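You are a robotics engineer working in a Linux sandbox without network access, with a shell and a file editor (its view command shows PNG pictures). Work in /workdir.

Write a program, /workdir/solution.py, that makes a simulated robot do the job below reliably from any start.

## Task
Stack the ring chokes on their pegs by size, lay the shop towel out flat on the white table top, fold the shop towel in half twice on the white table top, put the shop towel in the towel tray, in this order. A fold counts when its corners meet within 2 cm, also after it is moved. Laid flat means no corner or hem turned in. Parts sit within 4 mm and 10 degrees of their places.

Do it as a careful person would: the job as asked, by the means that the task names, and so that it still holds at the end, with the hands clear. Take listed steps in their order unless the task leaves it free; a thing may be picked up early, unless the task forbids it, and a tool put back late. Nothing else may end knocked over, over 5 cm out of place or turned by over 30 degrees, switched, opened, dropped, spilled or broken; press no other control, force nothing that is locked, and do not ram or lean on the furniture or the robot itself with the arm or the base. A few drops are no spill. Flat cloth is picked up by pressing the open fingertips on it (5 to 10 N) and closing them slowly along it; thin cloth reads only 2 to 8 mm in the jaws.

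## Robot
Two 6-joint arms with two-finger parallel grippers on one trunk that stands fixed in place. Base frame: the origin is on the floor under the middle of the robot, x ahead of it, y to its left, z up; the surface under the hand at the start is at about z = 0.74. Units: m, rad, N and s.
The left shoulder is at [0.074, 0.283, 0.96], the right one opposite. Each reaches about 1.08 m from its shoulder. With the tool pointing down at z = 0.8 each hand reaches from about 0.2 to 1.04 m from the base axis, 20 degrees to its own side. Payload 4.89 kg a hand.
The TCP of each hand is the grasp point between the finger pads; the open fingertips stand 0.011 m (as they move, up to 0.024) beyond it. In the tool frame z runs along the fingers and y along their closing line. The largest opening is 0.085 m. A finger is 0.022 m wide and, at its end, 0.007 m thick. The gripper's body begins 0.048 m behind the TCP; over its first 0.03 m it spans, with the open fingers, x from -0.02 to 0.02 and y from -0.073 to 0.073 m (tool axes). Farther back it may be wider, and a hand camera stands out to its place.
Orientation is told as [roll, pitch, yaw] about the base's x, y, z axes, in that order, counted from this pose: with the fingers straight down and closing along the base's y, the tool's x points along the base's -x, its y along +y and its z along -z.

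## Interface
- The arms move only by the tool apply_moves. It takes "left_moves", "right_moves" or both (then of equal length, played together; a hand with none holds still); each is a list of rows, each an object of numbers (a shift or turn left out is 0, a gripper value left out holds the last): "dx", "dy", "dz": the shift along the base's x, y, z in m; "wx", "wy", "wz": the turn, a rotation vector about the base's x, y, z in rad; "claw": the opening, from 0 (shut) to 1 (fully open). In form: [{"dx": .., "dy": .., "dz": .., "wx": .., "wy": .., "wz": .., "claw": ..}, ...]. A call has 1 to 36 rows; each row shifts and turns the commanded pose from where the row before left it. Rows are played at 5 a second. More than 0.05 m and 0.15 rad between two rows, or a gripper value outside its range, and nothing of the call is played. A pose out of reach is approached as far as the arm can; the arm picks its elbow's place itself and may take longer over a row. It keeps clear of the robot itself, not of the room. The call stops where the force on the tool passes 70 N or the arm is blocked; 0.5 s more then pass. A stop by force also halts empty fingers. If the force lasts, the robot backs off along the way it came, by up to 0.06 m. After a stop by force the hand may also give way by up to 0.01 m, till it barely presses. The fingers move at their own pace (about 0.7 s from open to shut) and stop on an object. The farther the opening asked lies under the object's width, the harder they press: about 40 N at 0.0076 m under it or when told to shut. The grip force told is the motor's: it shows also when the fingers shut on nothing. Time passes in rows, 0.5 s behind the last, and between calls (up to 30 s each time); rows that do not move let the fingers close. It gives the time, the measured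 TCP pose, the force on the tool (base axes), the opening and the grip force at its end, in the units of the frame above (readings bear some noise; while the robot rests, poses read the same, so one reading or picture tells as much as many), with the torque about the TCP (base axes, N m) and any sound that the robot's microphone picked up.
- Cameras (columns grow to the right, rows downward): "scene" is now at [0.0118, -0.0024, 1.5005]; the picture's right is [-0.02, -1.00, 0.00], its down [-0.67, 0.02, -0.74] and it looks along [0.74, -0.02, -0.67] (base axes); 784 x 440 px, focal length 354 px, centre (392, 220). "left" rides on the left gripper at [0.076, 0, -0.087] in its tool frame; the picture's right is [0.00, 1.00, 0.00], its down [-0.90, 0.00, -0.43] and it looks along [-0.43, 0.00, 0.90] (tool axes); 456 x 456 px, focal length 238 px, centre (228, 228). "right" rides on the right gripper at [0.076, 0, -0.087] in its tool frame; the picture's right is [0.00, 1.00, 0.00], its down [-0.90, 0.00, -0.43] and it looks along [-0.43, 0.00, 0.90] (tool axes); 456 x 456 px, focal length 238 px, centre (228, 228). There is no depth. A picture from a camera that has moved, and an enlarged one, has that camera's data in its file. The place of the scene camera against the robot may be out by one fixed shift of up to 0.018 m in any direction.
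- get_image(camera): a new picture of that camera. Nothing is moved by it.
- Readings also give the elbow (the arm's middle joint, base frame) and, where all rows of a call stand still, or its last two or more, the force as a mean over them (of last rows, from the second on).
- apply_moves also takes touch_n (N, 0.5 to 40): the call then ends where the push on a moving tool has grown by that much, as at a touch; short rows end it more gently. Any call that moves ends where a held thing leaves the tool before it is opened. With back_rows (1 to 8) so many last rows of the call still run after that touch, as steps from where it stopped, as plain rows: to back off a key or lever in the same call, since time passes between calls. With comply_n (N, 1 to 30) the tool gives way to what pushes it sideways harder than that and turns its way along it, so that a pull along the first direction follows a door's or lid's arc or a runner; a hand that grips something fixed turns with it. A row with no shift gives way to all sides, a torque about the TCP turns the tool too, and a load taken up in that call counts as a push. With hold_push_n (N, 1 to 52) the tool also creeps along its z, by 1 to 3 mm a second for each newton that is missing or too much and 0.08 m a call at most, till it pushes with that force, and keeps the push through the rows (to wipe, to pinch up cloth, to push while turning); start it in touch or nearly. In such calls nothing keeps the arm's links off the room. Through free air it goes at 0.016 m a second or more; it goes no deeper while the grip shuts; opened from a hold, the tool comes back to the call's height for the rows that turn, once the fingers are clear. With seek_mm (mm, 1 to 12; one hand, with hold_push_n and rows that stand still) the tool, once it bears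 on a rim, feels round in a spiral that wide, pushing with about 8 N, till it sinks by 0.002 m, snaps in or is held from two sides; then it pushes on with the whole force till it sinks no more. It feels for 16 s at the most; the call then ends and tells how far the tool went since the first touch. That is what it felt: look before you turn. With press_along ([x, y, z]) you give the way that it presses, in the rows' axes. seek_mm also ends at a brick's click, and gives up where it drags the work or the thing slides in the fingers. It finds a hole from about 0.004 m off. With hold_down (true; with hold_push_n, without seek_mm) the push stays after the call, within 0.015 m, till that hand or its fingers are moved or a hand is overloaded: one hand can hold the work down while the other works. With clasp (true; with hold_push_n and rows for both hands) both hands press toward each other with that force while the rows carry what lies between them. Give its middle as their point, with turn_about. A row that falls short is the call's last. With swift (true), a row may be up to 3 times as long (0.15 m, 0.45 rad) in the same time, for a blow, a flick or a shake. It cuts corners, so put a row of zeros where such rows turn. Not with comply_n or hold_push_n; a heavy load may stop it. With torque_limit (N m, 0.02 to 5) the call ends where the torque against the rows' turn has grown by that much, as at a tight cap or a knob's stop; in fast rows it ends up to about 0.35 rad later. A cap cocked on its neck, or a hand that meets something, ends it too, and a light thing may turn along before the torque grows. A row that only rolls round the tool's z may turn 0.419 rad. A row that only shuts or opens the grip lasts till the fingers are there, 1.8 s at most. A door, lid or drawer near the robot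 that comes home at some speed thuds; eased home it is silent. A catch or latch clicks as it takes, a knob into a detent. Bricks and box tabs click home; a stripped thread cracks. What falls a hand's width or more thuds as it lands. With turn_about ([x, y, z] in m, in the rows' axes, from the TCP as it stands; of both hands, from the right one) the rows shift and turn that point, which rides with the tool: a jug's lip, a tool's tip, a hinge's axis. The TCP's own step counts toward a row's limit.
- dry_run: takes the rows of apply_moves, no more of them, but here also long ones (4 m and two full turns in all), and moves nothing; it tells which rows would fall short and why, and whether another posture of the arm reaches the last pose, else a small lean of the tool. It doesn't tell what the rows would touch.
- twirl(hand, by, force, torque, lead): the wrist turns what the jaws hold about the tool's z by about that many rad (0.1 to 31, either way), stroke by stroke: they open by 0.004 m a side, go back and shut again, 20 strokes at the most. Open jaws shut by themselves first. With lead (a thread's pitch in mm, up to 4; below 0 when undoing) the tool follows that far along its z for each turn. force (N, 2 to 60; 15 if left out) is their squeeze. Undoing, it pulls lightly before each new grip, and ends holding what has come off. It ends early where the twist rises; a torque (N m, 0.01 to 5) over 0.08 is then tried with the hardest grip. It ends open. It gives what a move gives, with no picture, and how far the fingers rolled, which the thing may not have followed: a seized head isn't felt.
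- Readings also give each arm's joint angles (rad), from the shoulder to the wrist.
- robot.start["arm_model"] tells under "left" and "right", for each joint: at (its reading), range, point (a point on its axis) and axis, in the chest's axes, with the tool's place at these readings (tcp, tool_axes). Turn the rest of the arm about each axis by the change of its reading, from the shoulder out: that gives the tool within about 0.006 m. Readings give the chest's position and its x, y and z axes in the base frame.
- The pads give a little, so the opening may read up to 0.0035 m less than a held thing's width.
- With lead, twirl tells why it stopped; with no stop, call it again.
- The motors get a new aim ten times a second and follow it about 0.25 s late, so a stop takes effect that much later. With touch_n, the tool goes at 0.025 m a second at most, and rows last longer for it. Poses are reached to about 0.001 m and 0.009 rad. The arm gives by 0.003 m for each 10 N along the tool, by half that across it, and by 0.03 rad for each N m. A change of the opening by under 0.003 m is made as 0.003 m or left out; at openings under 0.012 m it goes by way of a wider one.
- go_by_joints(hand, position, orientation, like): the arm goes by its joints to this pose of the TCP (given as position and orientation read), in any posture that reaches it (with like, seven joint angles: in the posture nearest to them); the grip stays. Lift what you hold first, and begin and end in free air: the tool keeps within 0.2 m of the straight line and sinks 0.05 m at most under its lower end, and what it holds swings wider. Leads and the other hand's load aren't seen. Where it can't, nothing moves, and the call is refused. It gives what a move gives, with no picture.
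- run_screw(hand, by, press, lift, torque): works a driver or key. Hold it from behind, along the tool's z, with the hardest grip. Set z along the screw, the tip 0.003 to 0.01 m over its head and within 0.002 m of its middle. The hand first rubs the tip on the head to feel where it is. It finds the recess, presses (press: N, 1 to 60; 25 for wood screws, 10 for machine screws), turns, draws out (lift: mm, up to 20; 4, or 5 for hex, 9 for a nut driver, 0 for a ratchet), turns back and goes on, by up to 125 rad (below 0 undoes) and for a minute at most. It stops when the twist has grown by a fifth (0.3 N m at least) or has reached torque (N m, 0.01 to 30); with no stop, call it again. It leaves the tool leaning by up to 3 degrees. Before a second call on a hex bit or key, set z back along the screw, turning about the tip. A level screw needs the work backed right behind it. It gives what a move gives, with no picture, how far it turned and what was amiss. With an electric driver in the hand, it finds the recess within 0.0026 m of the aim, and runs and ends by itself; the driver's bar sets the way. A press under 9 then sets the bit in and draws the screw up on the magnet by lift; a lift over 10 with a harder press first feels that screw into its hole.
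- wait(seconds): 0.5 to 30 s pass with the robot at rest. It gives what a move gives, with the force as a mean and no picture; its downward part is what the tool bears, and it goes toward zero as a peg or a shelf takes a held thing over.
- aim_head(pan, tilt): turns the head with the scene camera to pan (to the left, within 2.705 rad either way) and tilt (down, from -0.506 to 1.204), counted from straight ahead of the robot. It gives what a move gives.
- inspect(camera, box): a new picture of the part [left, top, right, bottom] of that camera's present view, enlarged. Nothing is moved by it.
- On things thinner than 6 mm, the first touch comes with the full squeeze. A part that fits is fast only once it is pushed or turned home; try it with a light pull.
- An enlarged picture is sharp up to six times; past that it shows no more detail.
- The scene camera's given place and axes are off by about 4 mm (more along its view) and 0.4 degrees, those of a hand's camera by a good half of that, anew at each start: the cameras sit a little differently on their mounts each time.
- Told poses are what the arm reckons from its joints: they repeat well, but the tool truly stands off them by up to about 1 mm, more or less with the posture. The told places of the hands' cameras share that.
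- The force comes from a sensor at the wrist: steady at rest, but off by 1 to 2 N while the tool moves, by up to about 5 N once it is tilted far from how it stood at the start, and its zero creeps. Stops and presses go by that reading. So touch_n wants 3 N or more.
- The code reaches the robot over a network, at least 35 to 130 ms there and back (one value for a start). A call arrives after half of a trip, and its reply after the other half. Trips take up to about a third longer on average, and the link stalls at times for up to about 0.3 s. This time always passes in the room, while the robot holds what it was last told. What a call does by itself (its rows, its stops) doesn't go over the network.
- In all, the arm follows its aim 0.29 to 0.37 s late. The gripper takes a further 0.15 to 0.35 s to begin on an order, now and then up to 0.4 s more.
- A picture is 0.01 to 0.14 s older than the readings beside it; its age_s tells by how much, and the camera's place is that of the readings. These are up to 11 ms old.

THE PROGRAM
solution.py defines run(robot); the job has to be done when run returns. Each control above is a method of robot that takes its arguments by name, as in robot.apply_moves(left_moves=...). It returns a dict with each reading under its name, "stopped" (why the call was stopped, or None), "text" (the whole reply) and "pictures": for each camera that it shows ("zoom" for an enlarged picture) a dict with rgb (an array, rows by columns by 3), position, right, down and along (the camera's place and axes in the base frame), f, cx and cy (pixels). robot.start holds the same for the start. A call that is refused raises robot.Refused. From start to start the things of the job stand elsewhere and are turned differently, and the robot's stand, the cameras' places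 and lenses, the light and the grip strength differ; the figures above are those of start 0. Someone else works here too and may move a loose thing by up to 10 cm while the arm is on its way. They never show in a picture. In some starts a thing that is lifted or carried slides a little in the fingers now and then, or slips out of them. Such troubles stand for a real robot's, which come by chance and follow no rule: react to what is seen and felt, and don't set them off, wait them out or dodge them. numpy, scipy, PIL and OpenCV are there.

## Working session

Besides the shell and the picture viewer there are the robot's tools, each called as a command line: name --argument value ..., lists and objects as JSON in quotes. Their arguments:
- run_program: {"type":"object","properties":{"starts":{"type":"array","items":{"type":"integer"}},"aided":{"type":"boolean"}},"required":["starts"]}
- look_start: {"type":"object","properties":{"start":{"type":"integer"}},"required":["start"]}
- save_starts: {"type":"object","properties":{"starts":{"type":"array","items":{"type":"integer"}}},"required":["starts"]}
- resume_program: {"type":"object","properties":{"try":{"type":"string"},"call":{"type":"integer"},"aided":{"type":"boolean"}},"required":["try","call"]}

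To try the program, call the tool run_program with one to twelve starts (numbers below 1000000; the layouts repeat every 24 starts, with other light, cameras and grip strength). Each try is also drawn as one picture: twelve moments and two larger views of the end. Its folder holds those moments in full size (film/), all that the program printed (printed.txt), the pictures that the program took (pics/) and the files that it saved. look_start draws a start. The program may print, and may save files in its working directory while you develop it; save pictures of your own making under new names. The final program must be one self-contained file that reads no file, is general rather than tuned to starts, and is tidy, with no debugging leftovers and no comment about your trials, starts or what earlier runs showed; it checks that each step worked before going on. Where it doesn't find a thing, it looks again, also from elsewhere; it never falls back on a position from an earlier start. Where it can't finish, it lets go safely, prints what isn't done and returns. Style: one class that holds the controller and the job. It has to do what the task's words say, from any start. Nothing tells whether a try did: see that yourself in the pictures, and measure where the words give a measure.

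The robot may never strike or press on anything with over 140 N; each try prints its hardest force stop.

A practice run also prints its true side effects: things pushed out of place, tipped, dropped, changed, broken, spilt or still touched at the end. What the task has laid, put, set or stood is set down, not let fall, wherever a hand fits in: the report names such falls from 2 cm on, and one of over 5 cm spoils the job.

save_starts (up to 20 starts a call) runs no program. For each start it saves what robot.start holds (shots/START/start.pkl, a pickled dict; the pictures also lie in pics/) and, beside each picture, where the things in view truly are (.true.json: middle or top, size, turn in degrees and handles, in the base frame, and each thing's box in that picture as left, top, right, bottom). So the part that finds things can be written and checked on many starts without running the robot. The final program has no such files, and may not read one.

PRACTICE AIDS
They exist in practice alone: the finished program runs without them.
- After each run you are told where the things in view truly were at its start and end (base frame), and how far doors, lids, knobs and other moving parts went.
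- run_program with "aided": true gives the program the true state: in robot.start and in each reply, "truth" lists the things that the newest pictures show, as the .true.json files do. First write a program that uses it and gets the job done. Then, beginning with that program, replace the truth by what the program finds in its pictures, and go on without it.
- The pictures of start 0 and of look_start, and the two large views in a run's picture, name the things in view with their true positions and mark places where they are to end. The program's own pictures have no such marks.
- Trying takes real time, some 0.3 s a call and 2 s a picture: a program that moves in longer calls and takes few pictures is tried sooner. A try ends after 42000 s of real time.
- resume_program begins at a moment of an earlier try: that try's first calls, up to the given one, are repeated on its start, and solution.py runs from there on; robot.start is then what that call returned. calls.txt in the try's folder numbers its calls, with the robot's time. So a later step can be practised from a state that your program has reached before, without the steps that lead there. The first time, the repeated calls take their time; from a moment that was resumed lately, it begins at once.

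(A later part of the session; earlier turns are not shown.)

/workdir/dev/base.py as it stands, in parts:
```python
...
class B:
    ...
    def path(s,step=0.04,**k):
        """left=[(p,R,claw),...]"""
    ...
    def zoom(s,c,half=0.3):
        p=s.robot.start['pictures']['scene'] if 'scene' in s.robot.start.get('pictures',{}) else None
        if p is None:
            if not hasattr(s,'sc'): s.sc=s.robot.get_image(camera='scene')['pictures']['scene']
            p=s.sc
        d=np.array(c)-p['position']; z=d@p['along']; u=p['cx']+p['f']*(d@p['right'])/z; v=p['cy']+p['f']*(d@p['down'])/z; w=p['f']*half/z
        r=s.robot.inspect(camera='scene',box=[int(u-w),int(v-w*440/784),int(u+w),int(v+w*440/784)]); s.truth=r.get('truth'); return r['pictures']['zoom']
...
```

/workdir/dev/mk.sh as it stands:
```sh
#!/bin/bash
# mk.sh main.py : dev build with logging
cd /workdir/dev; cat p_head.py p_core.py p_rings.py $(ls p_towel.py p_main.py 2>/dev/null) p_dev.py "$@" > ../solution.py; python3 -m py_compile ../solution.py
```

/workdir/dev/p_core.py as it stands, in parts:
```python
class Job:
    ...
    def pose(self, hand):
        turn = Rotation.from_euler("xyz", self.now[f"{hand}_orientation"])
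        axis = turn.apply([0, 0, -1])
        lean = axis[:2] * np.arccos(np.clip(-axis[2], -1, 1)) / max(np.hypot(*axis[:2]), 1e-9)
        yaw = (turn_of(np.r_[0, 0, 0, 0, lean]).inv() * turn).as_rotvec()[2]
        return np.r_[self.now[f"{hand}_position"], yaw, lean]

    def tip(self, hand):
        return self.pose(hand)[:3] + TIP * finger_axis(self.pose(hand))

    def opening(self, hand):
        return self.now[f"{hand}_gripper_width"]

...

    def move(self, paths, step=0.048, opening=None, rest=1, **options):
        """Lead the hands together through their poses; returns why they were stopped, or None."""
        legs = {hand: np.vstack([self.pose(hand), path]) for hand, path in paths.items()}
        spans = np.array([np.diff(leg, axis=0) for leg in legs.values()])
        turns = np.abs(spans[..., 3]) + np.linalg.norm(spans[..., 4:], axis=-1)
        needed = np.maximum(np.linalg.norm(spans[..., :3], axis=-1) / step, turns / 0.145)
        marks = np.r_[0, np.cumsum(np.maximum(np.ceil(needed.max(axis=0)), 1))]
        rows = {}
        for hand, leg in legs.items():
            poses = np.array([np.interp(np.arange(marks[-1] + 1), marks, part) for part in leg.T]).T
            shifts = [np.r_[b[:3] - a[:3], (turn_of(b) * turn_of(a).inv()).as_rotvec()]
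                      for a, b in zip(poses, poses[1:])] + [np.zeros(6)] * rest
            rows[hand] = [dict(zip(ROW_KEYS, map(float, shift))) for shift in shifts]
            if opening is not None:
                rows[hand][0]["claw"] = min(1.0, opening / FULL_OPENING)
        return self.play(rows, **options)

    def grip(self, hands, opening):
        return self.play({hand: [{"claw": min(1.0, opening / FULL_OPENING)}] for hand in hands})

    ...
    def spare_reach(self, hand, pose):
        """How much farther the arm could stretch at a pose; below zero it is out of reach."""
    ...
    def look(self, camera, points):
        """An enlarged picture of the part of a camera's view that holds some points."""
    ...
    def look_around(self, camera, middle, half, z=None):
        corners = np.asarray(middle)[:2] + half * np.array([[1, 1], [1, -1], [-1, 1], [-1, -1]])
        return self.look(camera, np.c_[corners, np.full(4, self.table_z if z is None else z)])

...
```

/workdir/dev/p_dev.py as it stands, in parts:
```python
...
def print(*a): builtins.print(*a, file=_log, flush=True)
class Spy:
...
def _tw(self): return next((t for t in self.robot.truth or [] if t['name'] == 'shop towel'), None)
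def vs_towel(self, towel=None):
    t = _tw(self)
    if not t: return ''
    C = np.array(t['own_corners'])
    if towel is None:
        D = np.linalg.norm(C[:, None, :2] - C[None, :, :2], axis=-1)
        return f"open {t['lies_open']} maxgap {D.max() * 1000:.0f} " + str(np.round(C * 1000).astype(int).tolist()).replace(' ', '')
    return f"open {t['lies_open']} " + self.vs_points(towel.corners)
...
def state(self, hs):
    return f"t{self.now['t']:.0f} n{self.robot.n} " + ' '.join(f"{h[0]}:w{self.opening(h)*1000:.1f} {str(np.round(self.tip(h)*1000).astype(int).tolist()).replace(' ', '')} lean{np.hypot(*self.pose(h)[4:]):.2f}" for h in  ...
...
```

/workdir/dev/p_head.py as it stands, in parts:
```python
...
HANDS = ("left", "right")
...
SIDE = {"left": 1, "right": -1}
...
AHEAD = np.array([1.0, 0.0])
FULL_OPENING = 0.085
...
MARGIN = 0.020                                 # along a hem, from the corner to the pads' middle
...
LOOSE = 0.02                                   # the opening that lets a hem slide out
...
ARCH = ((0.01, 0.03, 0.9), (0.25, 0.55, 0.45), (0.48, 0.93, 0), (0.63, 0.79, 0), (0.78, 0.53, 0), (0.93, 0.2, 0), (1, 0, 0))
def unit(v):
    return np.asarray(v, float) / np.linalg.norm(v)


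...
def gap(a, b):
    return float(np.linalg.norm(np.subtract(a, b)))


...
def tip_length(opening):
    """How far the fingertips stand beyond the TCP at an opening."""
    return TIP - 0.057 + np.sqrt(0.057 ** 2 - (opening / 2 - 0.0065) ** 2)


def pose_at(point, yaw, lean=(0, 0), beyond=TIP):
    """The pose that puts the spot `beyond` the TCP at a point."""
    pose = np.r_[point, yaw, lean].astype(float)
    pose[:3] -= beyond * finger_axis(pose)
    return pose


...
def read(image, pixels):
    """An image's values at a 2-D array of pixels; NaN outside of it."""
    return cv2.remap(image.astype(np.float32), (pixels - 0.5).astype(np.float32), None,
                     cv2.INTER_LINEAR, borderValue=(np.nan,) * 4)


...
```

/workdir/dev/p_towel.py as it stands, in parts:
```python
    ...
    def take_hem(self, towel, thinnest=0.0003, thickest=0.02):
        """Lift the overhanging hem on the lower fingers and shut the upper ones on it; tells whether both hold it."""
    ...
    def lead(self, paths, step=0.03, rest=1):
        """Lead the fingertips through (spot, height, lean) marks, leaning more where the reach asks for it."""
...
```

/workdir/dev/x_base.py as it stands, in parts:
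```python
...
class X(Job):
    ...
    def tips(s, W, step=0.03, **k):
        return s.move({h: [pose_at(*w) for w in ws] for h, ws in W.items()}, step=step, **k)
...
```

```bash
cd /workdir && for s in 0 2 3 6 1 4 9 15 17; do echo "== $s"; awk '/^T1/{p=1} p&&/^(T1|  ends|  slid|  take|  plan|  over|F2|ERR)/{print} /^F2/{exit}' runs/018_start$s/log.txt | sed 's/lean//g; s/maxgap [0-9]* //; s/open 0.[0-9]* //; s/w0.0 //g' | cut -c1-170; done
```

```text
== 0
T1 t285 n128  [[601,-191,744],[607,-201,748],[960,-206,741],[953,-182,743]] top 0.76
  ends [ 601.    5.  597. -177.] true-seen [[-4,-217,3],[2,-3,7],[5,0,0],[-28,-210,2]]
  slid t295 n133 l:[608,50,742] 0.00 r:[609,-133,742] 0.01 None
  ends [ 579.   57.  561. -126.] true-seen [[-14,-220,-8],[3,3,-8],[5,0,0],[-35,-211,2]]
  slid t309 n140 l:[609,57,742] 0.00 r:[608,-128,742] 0.00 None
  ends [ 576.   58.  557. -123.] true-seen [[-8,-218,-11],[4,3,-11],[5,0,0],[-36,-211,2]]
  slid t323 n147 l:[608,58,742] 0.00 r:[608,-124,742] 0.00 None
  ends [ 571.   65.  555. -115.] true-seen [[-6,-221,-19],[11,-1,-19],[5,0,0],[-36,-210,2]]
  slid t337 n154 l:[607,64,742] 0.00 r:[608,-115,742] 0.01 None
ERR the shop towel could not be slid to the table's edge
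== 2
T1 t332 n148  [[600,-194,744],[603,-203,745],[957,-201,741],[949,-171,743]] top 0.759
  ends [ 598.    2.  598. -178.] true-seen [[-3,-216,3],[-2,-5,4],[5,-5,0],[-24,-209,2]]
  slid t343 n153 l:[612,49,741] 0.00 r:[611,-129,742] 0.00 None
  ends [ 582.   57.  567. -125.] true-seen [[-15,-221,-4],[2,1,-4],[5,-5,0],[-35,-208,2]]
  slid t357 n160 l:[612,58,742] 0.00 r:[611,-125,742] 0.00 None
  ends [ 577.   59.  563. -123.] true-seen [[-10,-222,-6],[1,-1,-6],[5,-5,0],[-34,-208,2]]
  slid t371 n167 l:[611,58,742] 0.01 r:[611,-123,742] 0.01 None
  ends [ 577.   60.  561. -121.] true-seen [[-10,-221,-8],[3,0,-8],[6,-5,0],[-34,-207,2]]
  slid t386 n174 l:[612,60,741] 0.01 r:[610,-121,742] 0.01 None
ERR the shop towel could not be slid to the table's edge
== 3
T1 t285 n131  [[607,-217,742],[604,-197,741],[957,-208,741],[960,-204,742]] top 0.758
  ends [ 598.   -6.  597. -196.] true-seen [[1,-211,0],[7,0,1],[3,-1,0],[-7,-219,1]]
  slid t295 n136 l:[607,50,742] 0.00 r:[606,-141,742] 0.01 None
  ends [ 579.   56.  563. -134.] true-seen [[-15,-211,-11],[7,-4,-4],[7,3,0],[-20,-219,1]]
  slid t309 n143 l:[607,56,742] 0.00 r:[606,-135,743] 0.00 None
  ends [ 572.   59.  558. -130.] true-seen [[-5,-209,-18],[13,-6,-11],[2,-2,0],[-17,-219,1]]
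  slid t323 n150 l:[607,59,742] 0.00 r:[605,-130,742] 0.00 None
  ends [ 570.   62.  557. -128.] true-seen [[-2,-208,-22],[14,-5,-15],[2,-2,0],[-17,-219,1]]
  slid t336 n157 l:[607,61,742] 0.01 r:[606,-128,742] 0.01 None
ERR the shop towel could not be slid to the table's edge
== 6
T1 t293 n134  [[597,-187,743],[600,-203,744],[952,-208,741],[950,-181,742]] top 0.76
  ends [ 598.    8.  594. -176.] true-seen [[-7,-215,2],[0,-7,3],[6,-6,0],[-20,-215,1]]
  slid t303 n139 l:[611,50,742] 0.01 r:[611,-134,742] 0.00 None
  ends [ 590.   55.  566. -127.] true-seen [[-21,-220,-5],[2,2,-5],[6,-6,0],[-28,-214,1]]
  slid t316 n146 l:[612,56,742] 0.00 r:[610,-127,742] 0.01 None
  ends [ 571.   56.  561. -124.] true-seen [[-7,-220,-10],[4,-1,-10],[6,-5,0],[-21,-214,2]]
  slid t330 n153 l:[610,55,742] 0.01 r:[610,-125,742] 0.00 None
  ends [ 573.   56.  562. -125.] true-seen [[-7,-219,-11],[2,2,-11],[6,-5,0],[-21,-215,2]]
  slid t343 n160 l:[611,56,742] 0.00 r:[610,-126,742] 0.00 None
ERR the shop towel could not be slid to the table's edge
== 1
T1 t276 n129  [[606,-198,752],[609,-213,743],[962,-217,741],[958,-186,743]] top 0.759
  ends [ 602.   -5.  603. -190.] true-seen [[-2,-214,11],[0,-3,2],[4,-2,0],[-8,-212,2]]
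  slid t286 n134 l:[611,50,742] 0.01 r:[610,-136,743] 0.00 None
  ends [ 583.   57.  569. -127.] true-seen [[-17,-218,0],[-1,6,0],[4,-2,0],[-17,-212,2]]
  slid t300 n141 l:[611,58,742] 0.00 r:[611,-129,743] 0.01 None
  ends [ 576.   54.  569. -126.] true-seen [[-5,-214,-5],[-3,6,-5],[4,-2,0],[-14,-212,2]]
  take t315 n148 l:w2.7 [593,54,748] 0.95 r:w2.7 [593,-126,748] 0.95 [[570,-140,736],[577,-151,734],[920,-169,741],[917,-137,743]]
  plan [ 344.  344.  888.   41.  887. -143.  575.   74.  573. -146.  916. -167.  931.   75.   -1.]
  over t319 n150 l:w3.2 [887,41,754] 0.01 r:w3.6 [887,-143,755] 0.01 [[888,-152,778],[887,-164,773],[923,-164,741],[919,-134,743]]
F2 t328 n154  [[923,-155,744],[911,-165,747],[924,-165,741],[920,-134,743]] top 0.763
== 4
T1 t270 n126  [[604,-195,743],[606,-206,741],[958,-218,741],[957,-186,743]] top 0.759
  ends [ 605.    0.  603. -184.] true-seen [[-7,-215,2],[-1,-2,0],[-1,-3,0],[-11,-213,2]]
  slid t280 n131 l:[613,50,742] 0.01 r:[613,-134,742] 0.00 None
  ends [ 586.   57.  572. -130.] true-seen [[-14,-220,2],[3,-2,-6],[1,-2,0],[-17,-212,2]]
  slid t293 n138 l:[613,58,742] 0.00 r:[612,-129,742] 0.01 None
  ends [ 577.   57.  571. -127.] true-seen [[-5,-218,-1],[3,-3,-8],[1,-3,0],[-14,-213,2]]
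  take t308 n145 l:w2.9 [593,57,748] 0.96 r:w2.6 [593,-127,748] 0.95 [[572,-141,740],[576,-150,733],[920,-166,741],[919,-134,743]]
  plan [ 346.  346.  890.   48.  889. -140.  577.   77.  573. -147.  919. -163.  933.   79.   -2.]
  over t312 n147 l:w2.9 [889,48,754] 0.00 r:w2.6 [890,-140,754] 0.01 [[890,-150,774],[889,-158,772],[925,-164,741],[924,-131,743]]
F2 t320 n151  [[919,-152,743],[916,-159,744],[925,-164,741],[924,-131,743]] top 0.765
== 9
T1 t301 n136  [[604,-191,747],[609,-194,748],[960,-205,741],[955,-181,743]] top 0.758
  ends [ 604.    5.  602. -171.] true-seen [[-5,-216,6],[0,-3,7],[4,-3,0],[-27,-211,2]]
  slid t311 n141 l:[611,50,742] 0.00 r:[611,-127,742] 0.01 None
  ends [ 579.   57.  572. -125.] true-seen [[-8,-225,1],[-2,-3,1],[3,-2,0],[-30,-213,2]]
  take t326 n148 l:w2.3 [597,56,748] 0.95 r:w2.9 [597,-125,748] 0.95 [[574,-148,742],[578,-149,743],[926,-166,741],[921,-142,743]]
  plan [ 347.  347.  894.   44.  893. -141.  582.   77.  576. -145.  923. -164.  951.   71.   -1.]
  over t331 n150 l:w2.9 [893,43,754] 0.00 r:w2.9 [893,-141,753] 0.00 [[894,-161,773],[893,-164,771],[935,-163,741],[929,-139,743]]
F2 t339 n154  [[923,-161,743],[917,-164,743],[935,-163,741],[929,-139,743]] top 0.763
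== 15
T1 t302 n139  [[604,-155,746],[608,-157,746],[963,-148,741],[958,-132,743]] top 0.758
  ends [ 594.   41.  599. -136.] true-seen [[5,-216,5],[0,0,5],[3,2,0],[-21,-214,2]]
  slid t311 n144 l:[609,58,742] 0.01 r:[608,-119,742] 0.01 None
  ends [ 578.   65.  572. -119.] true-seen [[-8,-223,1],[1,-1,1],[3,2,0],[-27,-213,2]]
  slid t325 n151 l:[608,64,742] 0.00 r:[608,-119,742] 0.00 None
  ends [ 572.   63.  573. -120.] true-seen [[-1,-223,0],[1,-1,0],[3,1,0],[-25,-214,2]]
  take t341 n158 l:w2.9 [594,63,748] 0.96 r:w2.4 [592,-120,748] 0.95 [[577,-140,741],[581,-142,742],[934,-141,741],[929,-124,743]]
  plan [ 355.  355.  899.   66.  897. -125.  578.   83.  576. -139.  931. -142.  954.   90.    2.]
  over t346 n160 l:w2.4 [899,65,754] 0.01 r:w2.4 [898,-125,754] 0.00 [[898,-142,772],[897,-144,769],[934,-141,741],[930,-124,743]]
F2 t354 n164  [[927,-143,742],[921,-142,744],[934,-141,741],[930,-123,743]] top 0.771
== 17
T1 t308 n141  [[607,-145,745],[608,-153,747],[962,-151,741],[960,-124,743]] top 0.758
  ends [ 601.   50.  603. -132.] true-seen [[1,-216,4],[-3,-2,6],[2,-3,0],[-16,-215,2]]
  slid t317 n146 l:[613,61,742] 0.00 r:[612,-121,742] 0.00 None
  ends [ 582.   69.  574. -117.] true-seen [[-6,-222,2],[-1,-3,0],[1,-2,0],[-19,-215,2]]
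  slid t331 n153 l:[612,69,743] 0.00 r:[612,-117,743] 0.01 None
  ends [ 576.   68.  574. -116.] true-seen [[1,-220,2],[-2,3,2],[2,-3,0],[-16,-216,2]]
  take t347 n160 l:w2.8 [594,67,748] 0.95 r:w2.8 [593,-117,748] 0.95 [[579,-133,743],[579,-140,741],[932,-140,741],[931,-113,743]]
  plan [ 349.  349.  893.   72.  893. -119.  578.   87.  581. -136.  930. -137.  947.  103.   -1.]
  over t352 n162 l:w2.8 [892,72,754] 0.00 r:w2.8 [892,-118,754] 0.00 [[892,-132,769],[891,-138,768],[931,-137,741],[930,-110,743]]
F2 t360 n166  [[920,-133,743],[916,-136,743],[931,-137,741],[930,-110,743]] top 0.762
```

```bash
cd /workdir && python3 - <<'E'
import json,glob,re,numpy as np
t=json.load(open(glob.glob('shots/0/pics/*scene.true.json')[0]))
for x in (t if isinstance(t,list) else t['things']):
    if 'towel' in x['name']: print(x)
for f in sorted(glob.glob('runs/01[0-8]_start*/log.txt')):
    seen=set()
    for l in open(f):
        m=re.search(r'open (1\.0|0\.99) .*?(\[\[.*?\]\])',l)
        if m and 'true-seen' not in l:
            try: C=np.array(eval(m.group(2)),float)
            except: continue
            if C.shape!=(4,3) or C[:,2].max()>750 or C[:,2].min()<739: continue
            s=np.linalg.norm(np.roll(C,-1,0)-C,axis=1); k=f.split('/')[1]
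            if k in seen: continue
            seen.add(k); a=C[1]-C[0]; b=C[2]-C[1]
            print(k,s.round(),np.linalg.norm(C[0]-C[2]).round(),np.linalg.norm(C[1]-C[3]).round(),'ccw' if a[0]*b[1]-a[1]*b[0]>0 else 'cw',np.degrees(np.arctan2(a[1],a[0])).round())
E
```

```text
{'name': 'shop towel', 'centre': [0.862, -0.163, 0.746], 'corners': [[0.952, 0.003, 0.756], [0.661, -0.112, 0.743], [0.777, -0.345, 0.741], [1.069, -0.196, 0.741]], 'top_z': 0.764, 'own_corners': [[0.658, -0.142, 0.741], [0.777, -0.345, 0.741], [1.069, -0.196, 0.741], [0.963, -0.005, 0.741]], 'lies_open': 0.46, 'box': [385, 176, 500, 265]}
{'name': 'towel tray', 'top': [0.795, -0.535, 0.744], 'size': [0.258, 0.298], 'yaw': -90.0}
011_start10 [457. 328. 448. 351.] 570.0 561.0 ccw -87.0
011_start12 [458. 344. 450. 323.] 576.0 551.0 ccw -91.0
017_start0 [461. 351. 455. 349.] 587.0 566.0 ccw -178.0
017_start2 [456. 348. 459. 352.] 586.0 566.0 cw -3.0
017_start4 [460. 353. 459. 351.] 588.0 571.0 cw -2.0
018_start0 [459. 353. 459. 351.] 589.0 568.0 ccw 2.0
018_start1 [457. 349. 459. 351.] 587.0 567.0 ccw 5.0
018_start15 [459. 354. 459. 351.] 589.0 568.0 ccw 2.0
018_start17 [459. 353. 460. 352.] 588.0 571.0 ccw 2.0
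018_start2 [460. 353. 459. 351.] 587.0 571.0 ccw 1.0
018_start3 [461. 353. 458. 351.] 589.0 567.0 ccw 3.0
018_start4 [458. 353. 461. 351.] 589.0 569.0 ccw 4.0
018_start5 [461. 354. 461. 352.] 589.0 573.0 ccw 1.0
018_start6 [457. 351. 460. 351.] 586.0 570.0 ccw 4.0
018_start7 [461. 352. 459. 351.] 589.0 569.0 ccw 2.0
018_start8 [457. 351. 460. 350.] 589.0 565.0 ccw 2.0
018_start9 [457. 351. 460. 350.] 590.0 565.0 ccw 2.0
```

```bash
cd /workdir
for s in 0 2 3 5 6 8; do echo $s $(grep felt runs/018_start$s/log.txt) $(awk '/^FLAT t/{p=1} p&&/take/{print $2,$3; exit}' runs/018_start$s/log.txt); done; sed -n '107,114p' runs/018_start0/calls.txt; head -5 runs/018_start0/calls.txt
cat > dev/x8.py <<'E'
import os, pickle, zlib, base64
TAKE = {0: (249, .5922, .5912), 3: (249, 0, 0)}
def run(robot):
    builtins.print(os.getcwd(), os.path.exists('/workdir/dev'), os.listdir('.'), [k for k in robot.start], robot.start.get('t'), time.time())
    r = robot.wait(seconds=0.5)
    builtins.print(list(r), time.time())
E
dev/mk.sh x8.py
```

```text
0 felt 0.5895 0.5883 [2.4 1.2 0.7] t249 n113
2 felt 0.5899 0.5913 [-1.8 -0.5 0.8] t296 n133
3 felt 0.5901 0.5863 [-2.9 -0.8 -2.3] t249 n116
5 felt 0.5903 0.5913 [ 0.1 -2.6 1. ] t259 n119
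6 felt 0.5898 0.5908 [0.1 1.1 1.6] t258 n119
8 felt 0.5901 0.5918 [-3. 2.5 -1.4] t284 n135
107 235.0 s apply_moves
108 238.4 s apply_moves
109 238.5 s inspect
110 242.8 s apply_moves
111 245.9 s apply_moves
112 247.9 s apply_moves
113 248.8 s apply_moves
114 254.4 s apply_moves
1 2.7 s apply_moves
2 3.9 s aim_head
3 5.0 s wait
4 5.1 s get_image
5 5.3 s inspect
```

resume_program --try "018_start0" --call 3 --aided true

```text
start 0: the program ran to its end; ended at 6 s after 1 calls; force stops 0; side effects: none; picture: runs/019_start0/film.png
truly, at the start (base frame, m): large ring choke middle [0.66, 0.425, 0.749], turned 59.0 degrees; large ring choke middle [0.755, 0.327, 0.749], turned -101.0 degrees; large ring choke middle [0.776, 0.099, 0.749], turned -94.0 degrees; medium ring choke middle [0.668, 0.302, 0.748], turned -71.0 degrees; medium ring choke middle [0.684, 0.082, 0.748], turned -166.0 degrees; medium ring choke middle [0.979, 0.407, 0.748], turned 124.0 degrees; small ring choke middle [0.643, 0.179, 0.746], turned -84.0 degrees; small ring choke middle [0.78, 0.436, 0.746], turned -174.0 degrees; small ring choke middle [0.809, 0.217, 0.746], turned -11.0 degrees; shop towel middle [0.862, -0.163, 0.746], its own corners [[0.658, -0.142, 0.741], [0.777, -0.345, 0.741], [1.069, -0.196, 0.741], [0.963, -0.005, 0.741]], 46% lying open; white table top top [0.89, -0.13, 0.74], turned -90.0 degrees; towel tray top [0.795, -0.535, 0.744], turned -90.0 degrees
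truly, at the end (base frame, m): large ring choke middle [0.66, 0.425, 0.749], turned 59.0 degrees; large ring choke middle [0.755, 0.327, 0.749], turned -101.0 degrees; large ring choke middle [0.776, 0.099, 0.749], turned -94.0 degrees; medium ring choke middle [0.668, 0.302, 0.748], turned -71.0 degrees; medium ring choke middle [0.684, 0.082, 0.748], turned -166.0 degrees; medium ring choke middle [0.979, 0.407, 0.748], turned 124.0 degrees; small ring choke middle [0.643, 0.179, 0.746], turned -84.0 degrees; small ring choke middle [0.78, 0.436, 0.746], turned -174.0 degrees; small ring choke middle [0.809, 0.217, 0.746], turned -11.0 degrees; shop towel middle [0.862, -0.163, 0.746], its own corners [[0.658, -0.142, 0.741], [0.777, -0.345, 0.741], [1.069, -0.196, 0.741], [0.963, -0.005, 0.741]], 46% lying open; white table top top [0.89, -0.13, 0.74], turned -90.0 degrees; towel tray top [0.795, -0.535, 0.744], turned -90.0 degrees; towel tray middle [0.795, -0.535, 0.757], turned -90.0 degrees
/workdir/runs/019_start0 True ['log.txt', '.link', 'solution.py', 'printed.txt'] ['stopped', 'text', 't', 'left_position', 'left_orientation', 'left_force', 'left_mean force', 'left_wrist_torque', 'left_gripper_width', 'left_grasp_force', 'left_joint angles', 'left_elbow', 'right_position', 'right_orientation', 'right_force', 'right_mean force', 'right_wrist_torque', 'right_gripper_width', 'right_grasp_force', 'right_joint angles', 'right_elbow', 'chest position', 'chest axes', 'head pan, tilt', 'truth', 'pictures', 'arm_model'] 5.0 1798748776.328455
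['stopped', 'text', 't', 'left_position', 'left_orientation', 'left_force', 'left_mean force', 'left_wrist_torque', 'left_gripper_width', 'left_grasp_force', 'left_joint angles', 'left_elbow', 'right_position', 'right_orientation', 'right_force', 'right_mean force', 'right_wrist_torque', 'right_gripper_width', 'right_grasp_force', 'right_joint angles', 'right_elbow', 'chest position', 'chest axes', 'head pan, tilt', 'truth', 'pictures'] 1798748779.8746479
```

resume_program --try "018_start3" --call 3 --aided true

```text
start 3: the program ran to its end; ended at 6 s after 1 calls; force stops 0; side effects: none; picture: runs/020_start3/film.png
truly, at the start (base frame, m): large ring choke middle [0.65, 0.452, 0.749], turned 166.0 degrees; large ring choke middle [0.82, 0.327, 0.749], turned -83.0 degrees; large ring choke middle [0.739, 0.07, 0.749], turned -51.0 degrees; medium ring choke middle [0.647, 0.37, 0.748], turned -44.0 degrees; medium ring choke middle [0.746, 0.186, 0.748], turned -67.0 degrees; medium ring choke middle [0.829, 0.411, 0.748], turned 34.0 degrees; small ring choke middle [0.651, 0.132, 0.746], turned -77.0 degrees; small ring choke middle [0.737, 0.292, 0.746], turned -118.0 degrees; small ring choke middle [0.814, 0.231, 0.746], turned -66.0 degrees; shop towel middle [0.901, -0.111, 0.746], its own corners [[0.751, 0.03, 0.741], [0.721, -0.201, 0.741], [1.046, -0.26, 0.741], [1.077, -0.047, 0.741]], 45% lying open; white table top top [0.89, -0.13, 0.74], turned -90.0 degrees; towel tray top [0.795, -0.535, 0.744], turned -90.0 degrees
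truly, at the end (base frame, m): large ring choke middle [0.65, 0.452, 0.749], turned 166.0 degrees; large ring choke middle [0.82, 0.327, 0.749], turned -83.0 degrees; large ring choke middle [0.739, 0.07, 0.749], turned -51.0 degrees; medium ring choke middle [0.647, 0.37, 0.748], turned -44.0 degrees; medium ring choke middle [0.746, 0.186, 0.748], turned -67.0 degrees; medium ring choke middle [0.829, 0.411, 0.748], turned 34.0 degrees; small ring choke middle [0.651, 0.132, 0.746], turned -77.0 degrees; small ring choke middle [0.737, 0.292, 0.746], turned -118.0 degrees; small ring choke middle [0.814, 0.231, 0.746], turned -66.0 degrees; shop towel middle [0.901, -0.111, 0.746], its own corners [[0.751, 0.03, 0.741], [0.721, -0.201, 0.741], [1.046, -0.26, 0.741], [1.077, -0.047, 0.741]], 45% lying open; white table top top [0.89, -0.13, 0.74], turned -90.0 degrees; towel tray top [0.795, -0.535, 0.744], turned -90.0 degrees; towel tray middle [0.795, -0.535, 0.757], turned -90.0 degrees
/workdir/runs/020_start3 True ['log.txt', '.link', 'solution.py', 'printed.txt'] ['stopped', 'text', 't', 'left_position', 'left_orientation', 'left_force', 'left_mean force', 'left_wrist_torque', 'left_gripper_width', 'left_grasp_force', 'left_joint angles', 'left_elbow', 'right_position', 'right_orientation', 'right_force', 'right_mean force', 'right_wrist_torque', 'right_gripper_width', 'right_grasp_force', 'right_joint angles', 'right_elbow', 'chest position', 'chest axes', 'head pan, tilt', 'truth', 'pictures', 'arm_model'] 5.0 1798748833.8815286
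['stopped', 'text', 't', 'left_position', 'left_orientation', 'left_force', 'left_mean force', 'left_wrist_torque', 'left_gripper_width', 'left_grasp_force', 'left_joint angles', 'left_elbow', 'right_position', 'right_orientation', 'right_force', 'right_mean force', 'right_wrist_torque', 'right_gripper_width', 'right_grasp_force', 'right_joint angles', 'right_elbow', 'chest position', 'chest axes', 'head pan, tilt', 'truth', 'pictures'] 1798748836.5611634
```

```bash
cd /workdir && sed -n '110,117p' runs/018_start3/calls.txt && cat > dev/x8.py <<'E'
import os, pickle, json
def setup(robot, n, felt):
    st = pickle.load(open(f'/workdir/shots/{n}/start.pkl', 'rb'))
    spy = Spy(robot); spy.start = st
    job = Job(spy); job.now = robot.start; dy = 0.05 if n in (15, 17, 23) else 0
    job.table = np.array([[.59, -.77 + dy], [1.19, .51 + dy]]); job.edge = job.felt_edge = felt
    job.board = SimpleNamespace(middle=np.array([.92, .235 + dy]), across=np.array([1., 0]), half=np.array([.04, .1]))
    job.scene = robot.get_image(camera='scene')['pictures']['scene']
    job.look_around('scene', (0.82, -0.1), 0.31)
    return job
def shots(job, tag, scene=True):
    for h in HANDS:
        job.look(h, job.tip(h) + 0.05 * np.array([[1, 0, 1], [-1, 0, -0.5], [1, 0, -0.5], [-1, 0, 1]]))
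    if scene: job.look_around('scene', (0.95, -0.08), 0.24)
    print(tag, job.state(HANDS), job.vs_towel()); builtins.print(tag, job.state(HANDS), job.vs_towel())
def run(robot):
    V = json.load(open('/workdir/dev/variant.json')); job = setup(robot, V['n'], V['felt']); job.P = V
    C = np.array(_tw(job)['own_corners'])[:, :2][[3, 0, 1, 2]]
    way = unit(C[1] - C[0])
    job.hem_spots = lambda t: [C[0] + MARGIN * way, C[1] - MARGIN * way]
    job.take_hem(None); shots(job, 'take')
    starts = np.array([job.tip(h)[:2] for h in HANDS])
    sides = C[:1:-1] - C[:2]
    ends = starts + np.array([unit(s) for s in sides]) * (0.459 - 2 * 0.018 + V.get('more', 0.002))
    across = np.array([[0.5], [-0.5]]) * unit(ends[0] - ends[1])
    ends = ends.mean(axis=0) + across * (gap(*starts) + 0.004); starts = starts + across * 0.004
    top = V.get('top', 0.008)
    paths = {hand: [(start + part * (end - start), top + rise * gap(start, end) / 2, lean) for part, rise, lean in ARCH] for hand, start, end in zip(HANDS, starts, ends)}
    job.lead({h: p[:5] for h, p in paths.items()}, rest=0); shots(job, 'arch', False)
    job.lead({h: p[5:] for h, p in paths.items()}); shots(job, 'over')
    spots = {hand: job.tip(hand)[:2] for hand in HANDS}
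    job.grip(HANDS, LOOSE); shots(job, 'open')
    for d in (0.014, 0.028):
        job.lead({hand: [(spot + d * AHEAD, top, job.pose(hand)[4])] for hand, spot in spots.items()}, step=0.008, rest=0); shots(job, 'stroke')
    job.lead({hand: [(spot + d * AHEAD, top + 0.05, job.pose(hand)[4])] for hand, spot in spots.items()}, step=0.008, rest=0); shots(job, 'up')
E
echo '{"n":3,"felt":0.5901}' > dev/variant.json; dev/mk.sh x8.py
```

```text
110 235.5 s apply_moves
111 238.8 s apply_moves
112 238.9 s inspect
113 243.0 s apply_moves
114 246.1 s apply_moves
115 248.0 s apply_moves
116 248.9 s apply_moves
117 254.5 s apply_moves
```

resume_program --try "018_start3" --call 112 --aided true

```text
start 3: the program ran to its end; ended at 265 s after 32 calls; force stops 0; side effects: none; picture: runs/021_start3/film.png
truly, at the start (base frame, m): large ring choke middle [0.65, 0.452, 0.749], turned 166.0 degrees; large ring choke middle [0.82, 0.327, 0.749], turned -83.0 degrees; large ring choke middle [0.739, 0.07, 0.749], turned -51.0 degrees; medium ring choke middle [0.647, 0.37, 0.748], turned -44.0 degrees; medium ring choke middle [0.746, 0.186, 0.748], turned -67.0 degrees; medium ring choke middle [0.829, 0.411, 0.748], turned 34.0 degrees; small ring choke middle [0.651, 0.132, 0.746], turned -77.0 degrees; small ring choke middle [0.737, 0.292, 0.746], turned -118.0 degrees; small ring choke middle [0.814, 0.231, 0.746], turned -66.0 degrees; shop towel middle [0.901, -0.111, 0.746], its own corners [[0.751, 0.03, 0.741], [0.721, -0.201, 0.741], [1.046, -0.26, 0.741], [1.077, -0.047, 0.741]], 45% lying open; white table top top [0.89, -0.13, 0.74], turned -90.0 degrees; towel tray top [0.795, -0.535, 0.744], turned -90.0 degrees
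truly, at the end (base frame, m): large ring choke middle [0.65, 0.452, 0.749], turned 166.0 degrees; large ring choke middle [0.82, 0.327, 0.749], turned -83.0 degrees; large ring choke middle [0.751, 0.48, 0.749], turned -54.0 degrees; medium ring choke middle [0.647, 0.37, 0.748], turned -44.0 degrees; medium ring choke middle [0.746, 0.186, 0.748], turned -67.0 degrees; small ring choke middle [0.871, 0.48, 0.746], turned -79.0 degrees; small ring choke middle [0.737, 0.292, 0.746], turned -118.0 degrees; small ring choke middle [0.814, 0.231, 0.746], turned -66.0 degrees; shop towel middle [0.942, -0.067, 0.742], its own corners [[1.042, -0.255, 0.741], [1.026, -0.247, 0.741], [1.067, 0.098, 0.741], [1.072, 0.095, 0.742]], 51% lying open; white table top top [0.89, -0.13, 0.74], turned -90.0 degrees; towel tray middle [0.793, -0.54, 0.757], turned -91.0 degrees
take t249 n8 l:w2.1 [593,53,748] lean0.96 r:w1.5 [593,-257,748] lean0.94 open 1.0 maxgap 584 [[585,-277,753],[1039,-251,743],[1029,103,741],[575,69,761]]
arch t254 n11 l:w2.1 [924,76,862] lean0.09 r:w1.5 [924,-239,860] lean0.00 open 0.53 maxgap 378 [[924,-259,869],[1031,-251,743],[1037,102,741],[922,92,885]]
over t256 n15 l:w2.1 [1017,80,755] lean0.41 r:w1.5 [1018,-234,751] lean0.21 open 0.5 maxgap 357 [[1016,-254,759],[1027,-241,741],[1050,101,741],[1008,97,776]]
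open t258 n19 l:w19.9 [1017,81,755] lean0.41 r:w19.6 [1018,-234,752] lean0.21 open 0.5 maxgap 353 [[1005,-249,764],[1026,-242,741],[1050,101,741],[1014,70,781]]
stroke t260 n23 l:w19.9 [1031,80,756] lean0.51 r:w19.6 [1032,-234,753] lean0.29 open 0.51 maxgap 353 [[1037,-252,751],[1030,-237,741],[1052,101,741],[1027,73,779]]
stroke t262 n27 l:w19.9 [1044,80,757] lean0.59 r:w19.6 [1045,-233,754] lean0.36 open 0.51 maxgap 354 [[1043,-254,741],[1026,-247,741],[1065,99,741],[1039,73,780]]
up t264 n31 l:w19.9 [1045,81,808] lean0.60 r:w19.6 [1045,-234,804] lean0.36 open 0.51 maxgap 354 [[1042,-255,741],[1026,-247,741],[1067,98,741],[1072,95,742]]
```

```bash
cd /workdir && ls runs/021_start3/pics/*zoom.png | wc -l && cat > dev/hc.py <<'E'
# hc.py out rundir H first : hand-camera zooms, left on the upper row, right on the lower
import sys,glob,cv2,json,numpy as np
out,run,H=sys.argv[1],sys.argv[2],int(sys.argv[3]); a,b=[int(v) if v else None for v in sys.argv[4].split(':')]; R=[]
for run in run.split(','):
  F=[f for f in sorted(glob.glob(f'runs/{run}/pics/*zoom.png'),key=lambda f:int(f.split('/')[-1].split('_')[0])) if json.load(open(f[:-4]+'.json'))['position'][2]<1.4]
  F=F[a:b]
  for k in (0,1):
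    T=[]
    for f in F[k::2]:
        im=cv2.resize(cv2.imread(f),(H,H),interpolation=cv2.INTER_AREA); im=np.clip(im*(200/np.percentile(im,92)),0,255).astype(np.uint8)
        cv2.putText(im,run[-7:]+'LR'[k]+f.split('/')[-1][:3],(4,16),0,.45,(255,0,0),1); T.append(im)
    R.append(np.hstack(T))
W=max(r.shape[1] for r in R); cv2.imwrite(out,np.vstack([np.pad(r,((0,0),(0,W-r.shape[1]),(0,0))) for r in R]))
E
python3 dev/hc.py dev/v.png 021_start3 280 0:
```

```text
22
```

View /workdir/dev/v.png

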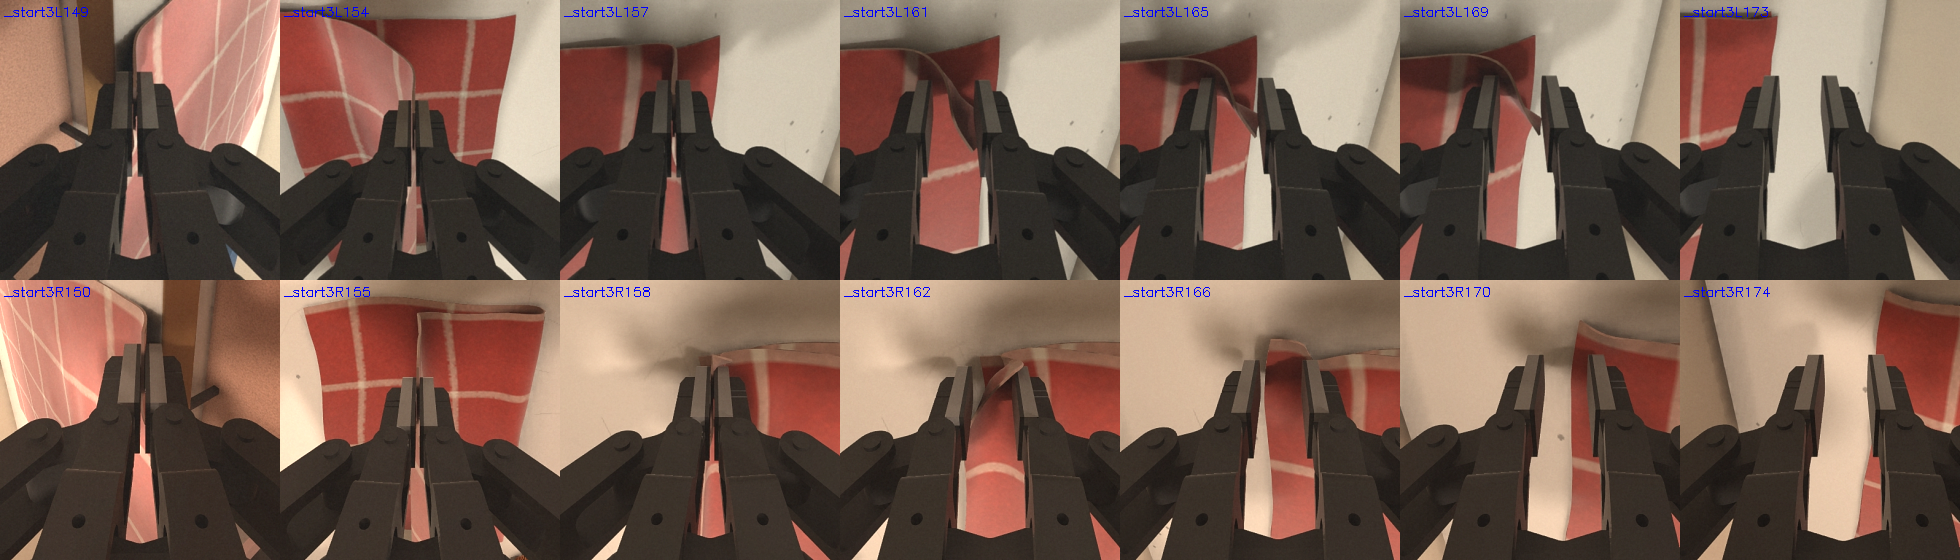

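```bash
cd /workdir && python3 - <<'E'
s=open('dev/p_core.py').read()
s=s.replace('''    def move(self, paths, step=0.048, opening=None, rest=1, **options):
        """Lead the hands together through their poses; returns why they were stopped, or None."""''','''    def move(self, paths, step=0.048, opening=None, gradually=False, rest=1, **options):
        """Lead the hands together through their poses; returns why they were stopped, or None."""''')
s=s.replace('''            if opening is not None:
                rows[hand][0]["claw"] = min(1.0, opening / FULL_OPENING)
''','''            if opening is not None:
                widths = np.linspace(self.opening(hand), opening, len(poses) if gradually else 2)[1:]
                for row, width in zip(rows[hand], widths):
                    row["claw"] = float(np.clip(width / FULL_OPENING, 0, 1))
''')
open('dev/p_core.py','w').write(s)
s=open('dev/x8.py').read()
s=s[:s.index("    spots = {hand: job.tip")]+'''    W = V['W']; tips = {hand: job.tip(hand) for hand in HANDS}
    def pose(hand, x, z):
        for lean in np.arange(job.pose(hand)[4], 1.0, 0.02):
            p = pose_at(tips[hand] + (x, 0, z) + W / 2 * np.array([np.cos(lean), 0, np.sin(lean)]), -SIDE[hand] * np.pi / 2, (lean, 0), tip_length(W))
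            if job.spare_reach(hand, p) > 0: return p
    for i, (x, z) in enumerate(V['marks']):
        job.move({hand: [pose(hand, x, z)] for hand in HANDS}, step=0.005 if i == 0 else 0.008, opening=W, gradually=True, rest=V.get('rest', 1)); shots(job, 'rel')
'''
open('dev/x8.py','w').write(s)
E
echo '{"n":3,"felt":0.5901,"W":0.05,"marks":[[0,0],[0.01,0.008],[0.015,0.05]]}' > dev/variant.json; dev/mk.sh x8.py
```

```text
(no output)
```

resume_program --try "018_start3" --call 112 --aided true

```text
start 3: the program ran to its end; ended at 264 s after 28 calls; force stops 0; side effects: none; picture: runs/022_start3/film.png
truly, at the start (base frame, m): large ring choke middle [0.65, 0.452, 0.749], turned 166.0 degrees; large ring choke middle [0.82, 0.327, 0.749], turned -83.0 degrees; large ring choke middle [0.739, 0.07, 0.749], turned -51.0 degrees; medium ring choke middle [0.647, 0.37, 0.748], turned -44.0 degrees; medium ring choke middle [0.746, 0.186, 0.748], turned -67.0 degrees; medium ring choke middle [0.829, 0.411, 0.748], turned 34.0 degrees; small ring choke middle [0.651, 0.132, 0.746], turned -77.0 degrees; small ring choke middle [0.737, 0.292, 0.746], turned -118.0 degrees; small ring choke middle [0.814, 0.231, 0.746], turned -66.0 degrees; shop towel middle [0.901, -0.111, 0.746], its own corners [[0.751, 0.03, 0.741], [0.721, -0.201, 0.741], [1.046, -0.26, 0.741], [1.077, -0.047, 0.741]], 45% lying open; white table top top [0.89, -0.13, 0.74], turned -90.0 degrees; towel tray top [0.795, -0.535, 0.744], turned -90.0 degrees
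truly, at the end (base frame, m): large ring choke middle [0.65, 0.452, 0.749], turned 166.0 degrees; large ring choke middle [0.82, 0.327, 0.749], turned -83.0 degrees; large ring choke middle [0.751, 0.48, 0.749], turned -54.0 degrees; medium ring choke middle [0.647, 0.37, 0.748], turned -44.0 degrees; medium ring choke middle [0.746, 0.186, 0.748], turned -67.0 degrees; medium ring choke middle [0.829, 0.411, 0.748], turned 34.0 degrees; small ring choke middle [0.737, 0.292, 0.746], turned -118.0 degrees; small ring choke middle [0.814, 0.231, 0.746], turned -66.0 degrees; shop towel middle [0.939, -0.071, 0.742], its own corners [[1.063, -0.246, 0.741], [1.041, -0.246, 0.741], [1.05, 0.102, 0.741], [1.055, 0.098, 0.741]], 51% lying open; white table top top [0.89, -0.13, 0.74], turned -90.0 degrees; towel tray middle [0.793, -0.54, 0.757], turned -91.0 degrees
take t249 n8 l:w2.1 [594,53,748] lean0.95 r:w1.5 [594,-257,748] lean0.95 open 1.0 maxgap 584 [[585,-277,754],[1039,-251,743],[1028,104,741],[575,68,762]]
arch t254 n11 l:w2.1 [924,75,863] lean0.11 r:w1.5 [925,-239,862] lean0.01 open 0.52 maxgap 378 [[925,-259,871],[1032,-251,743],[1036,102,741],[922,91,885]]
over t256 n15 l:w2.1 [1017,80,754] lean0.42 r:w1.5 [1018,-233,751] lean0.23 open 0.5 maxgap 356 [[1016,-253,762],[1041,-245,741],[1048,102,741],[1008,96,775]]
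rel t259 n19 l:w49.6 [1041,80,765] lean0.55 r:w49.6 [1043,-234,757] lean0.34 open 0.51 maxgap 348 [[1063,-246,741],[1041,-246,741],[1050,102,741],[1055,98,741]]
rel t260 n23 l:w49.6 [1049,80,773] lean0.60 r:w49.6 [1053,-233,766] lean0.37 open 0.51 maxgap 348 [[1063,-246,741],[1041,-246,741],[1050,102,741],[1055,98,741]]
rel t263 n27 l:w49.6 [1055,80,816] lean0.64 r:w49.6 [1058,-233,808] lean0.42 open 0.51 maxgap 348 [[1063,-246,741],[1041,-246,741],[1050,102,741],[1055,98,741]]
```

```bash
cd /workdir && python3 dev/hc.py dev/v.png 022_start3 300 4:
```

```text
(no output)
```

View /workdir/dev/v.png

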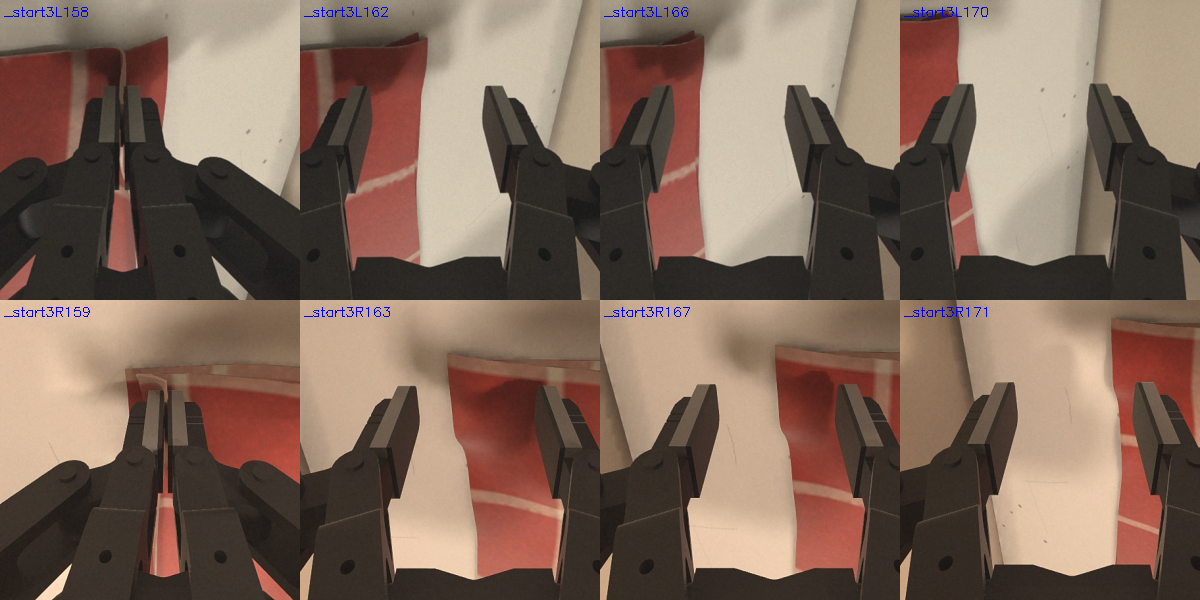

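```bash
cd /workdir && echo '{"n":3,"felt":0.5901,"W":0.05,"deep":-0.001,"top":0.02,"more":-0.015,"marks":[[0,0.0]]}' > dev/variant.json
```

```text
(no output)
```

resume_program --try "018_start3" --call 112 --aided true

```text
start 3: the program ran to its end; ended at 259 s after 20 calls; force stops 0; side effects: none; picture: runs/023_start3/film.png
truly, at the start (base frame, m): large ring choke middle [0.65, 0.452, 0.749], turned 166.0 degrees; large ring choke middle [0.82, 0.327, 0.749], turned -83.0 degrees; large ring choke middle [0.739, 0.07, 0.749], turned -51.0 degrees; medium ring choke middle [0.647, 0.37, 0.748], turned -44.0 degrees; medium ring choke middle [0.746, 0.186, 0.748], turned -67.0 degrees; medium ring choke middle [0.829, 0.411, 0.748], turned 34.0 degrees; small ring choke middle [0.651, 0.132, 0.746], turned -77.0 degrees; small ring choke middle [0.737, 0.292, 0.746], turned -118.0 degrees; small ring choke middle [0.814, 0.231, 0.746], turned -66.0 degrees; shop towel middle [0.901, -0.111, 0.746], its own corners [[0.751, 0.03, 0.741], [0.721, -0.201, 0.741], [1.046, -0.26, 0.741], [1.077, -0.047, 0.741]], 45% lying open; white table top top [0.89, -0.13, 0.74], turned -90.0 degrees; towel tray top [0.795, -0.535, 0.744], turned -90.0 degrees
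truly, at the end (base frame, m): large ring choke middle [0.65, 0.452, 0.749], turned 166.0 degrees; large ring choke middle [0.82, 0.327, 0.749], turned -83.0 degrees; large ring choke middle [0.751, 0.48, 0.749], turned -54.0 degrees; medium ring choke middle [0.647, 0.37, 0.748], turned -44.0 degrees; medium ring choke middle [0.746, 0.186, 0.748], turned -67.0 degrees; medium ring choke middle [0.829, 0.411, 0.748], turned 34.0 degrees; small ring choke middle [0.737, 0.292, 0.746], turned -118.0 degrees; small ring choke middle [0.814, 0.231, 0.746], turned -66.0 degrees; shop towel middle [0.922, -0.072, 0.742], its own corners [[1.027, -0.254, 0.742], [1.03, -0.251, 0.742], [1.047, 0.102, 0.741], [1.031, 0.099, 0.743]], 52% lying open; white table top top [0.89, -0.13, 0.74], turned -90.0 degrees; towel tray middle [0.793, -0.54, 0.757], turned -91.0 degrees
take t249 n8 l:w2.1 [589,53,748] lean0.96 r:w1.5 [590,-257,748] lean0.95 open 1.0 maxgap 587 [[581,-277,753],[1039,-251,743],[1028,103,741],[573,70,759]]
arch t254 n11 l:w1.5 [907,74,870] lean0.05 r:w1.5 [907,-240,868] lean0.00 open 0.53 maxgap 384 [[907,-260,877],[1031,-250,743],[1036,102,741],[906,92,889]]
over t256 n15 l:w1.5 [996,80,765] lean0.33 r:w1.5 [998,-234,763] lean0.15 open 0.52 maxgap 359 [[996,-254,772],[1030,-251,743],[1043,102,741],[989,97,784]]
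rel t259 n19 l:w49.6 [1020,80,772] lean0.43 r:w49.6 [1022,-235,766] lean0.25 open 0.52 maxgap 357 [[1027,-254,742],[1030,-251,742],[1047,102,741],[1031,99,743]]
```

```bash
cd /workdir && python3 dev/hc.py dev/v.png 023_start3 400 0:
```

```text
(no output)
```

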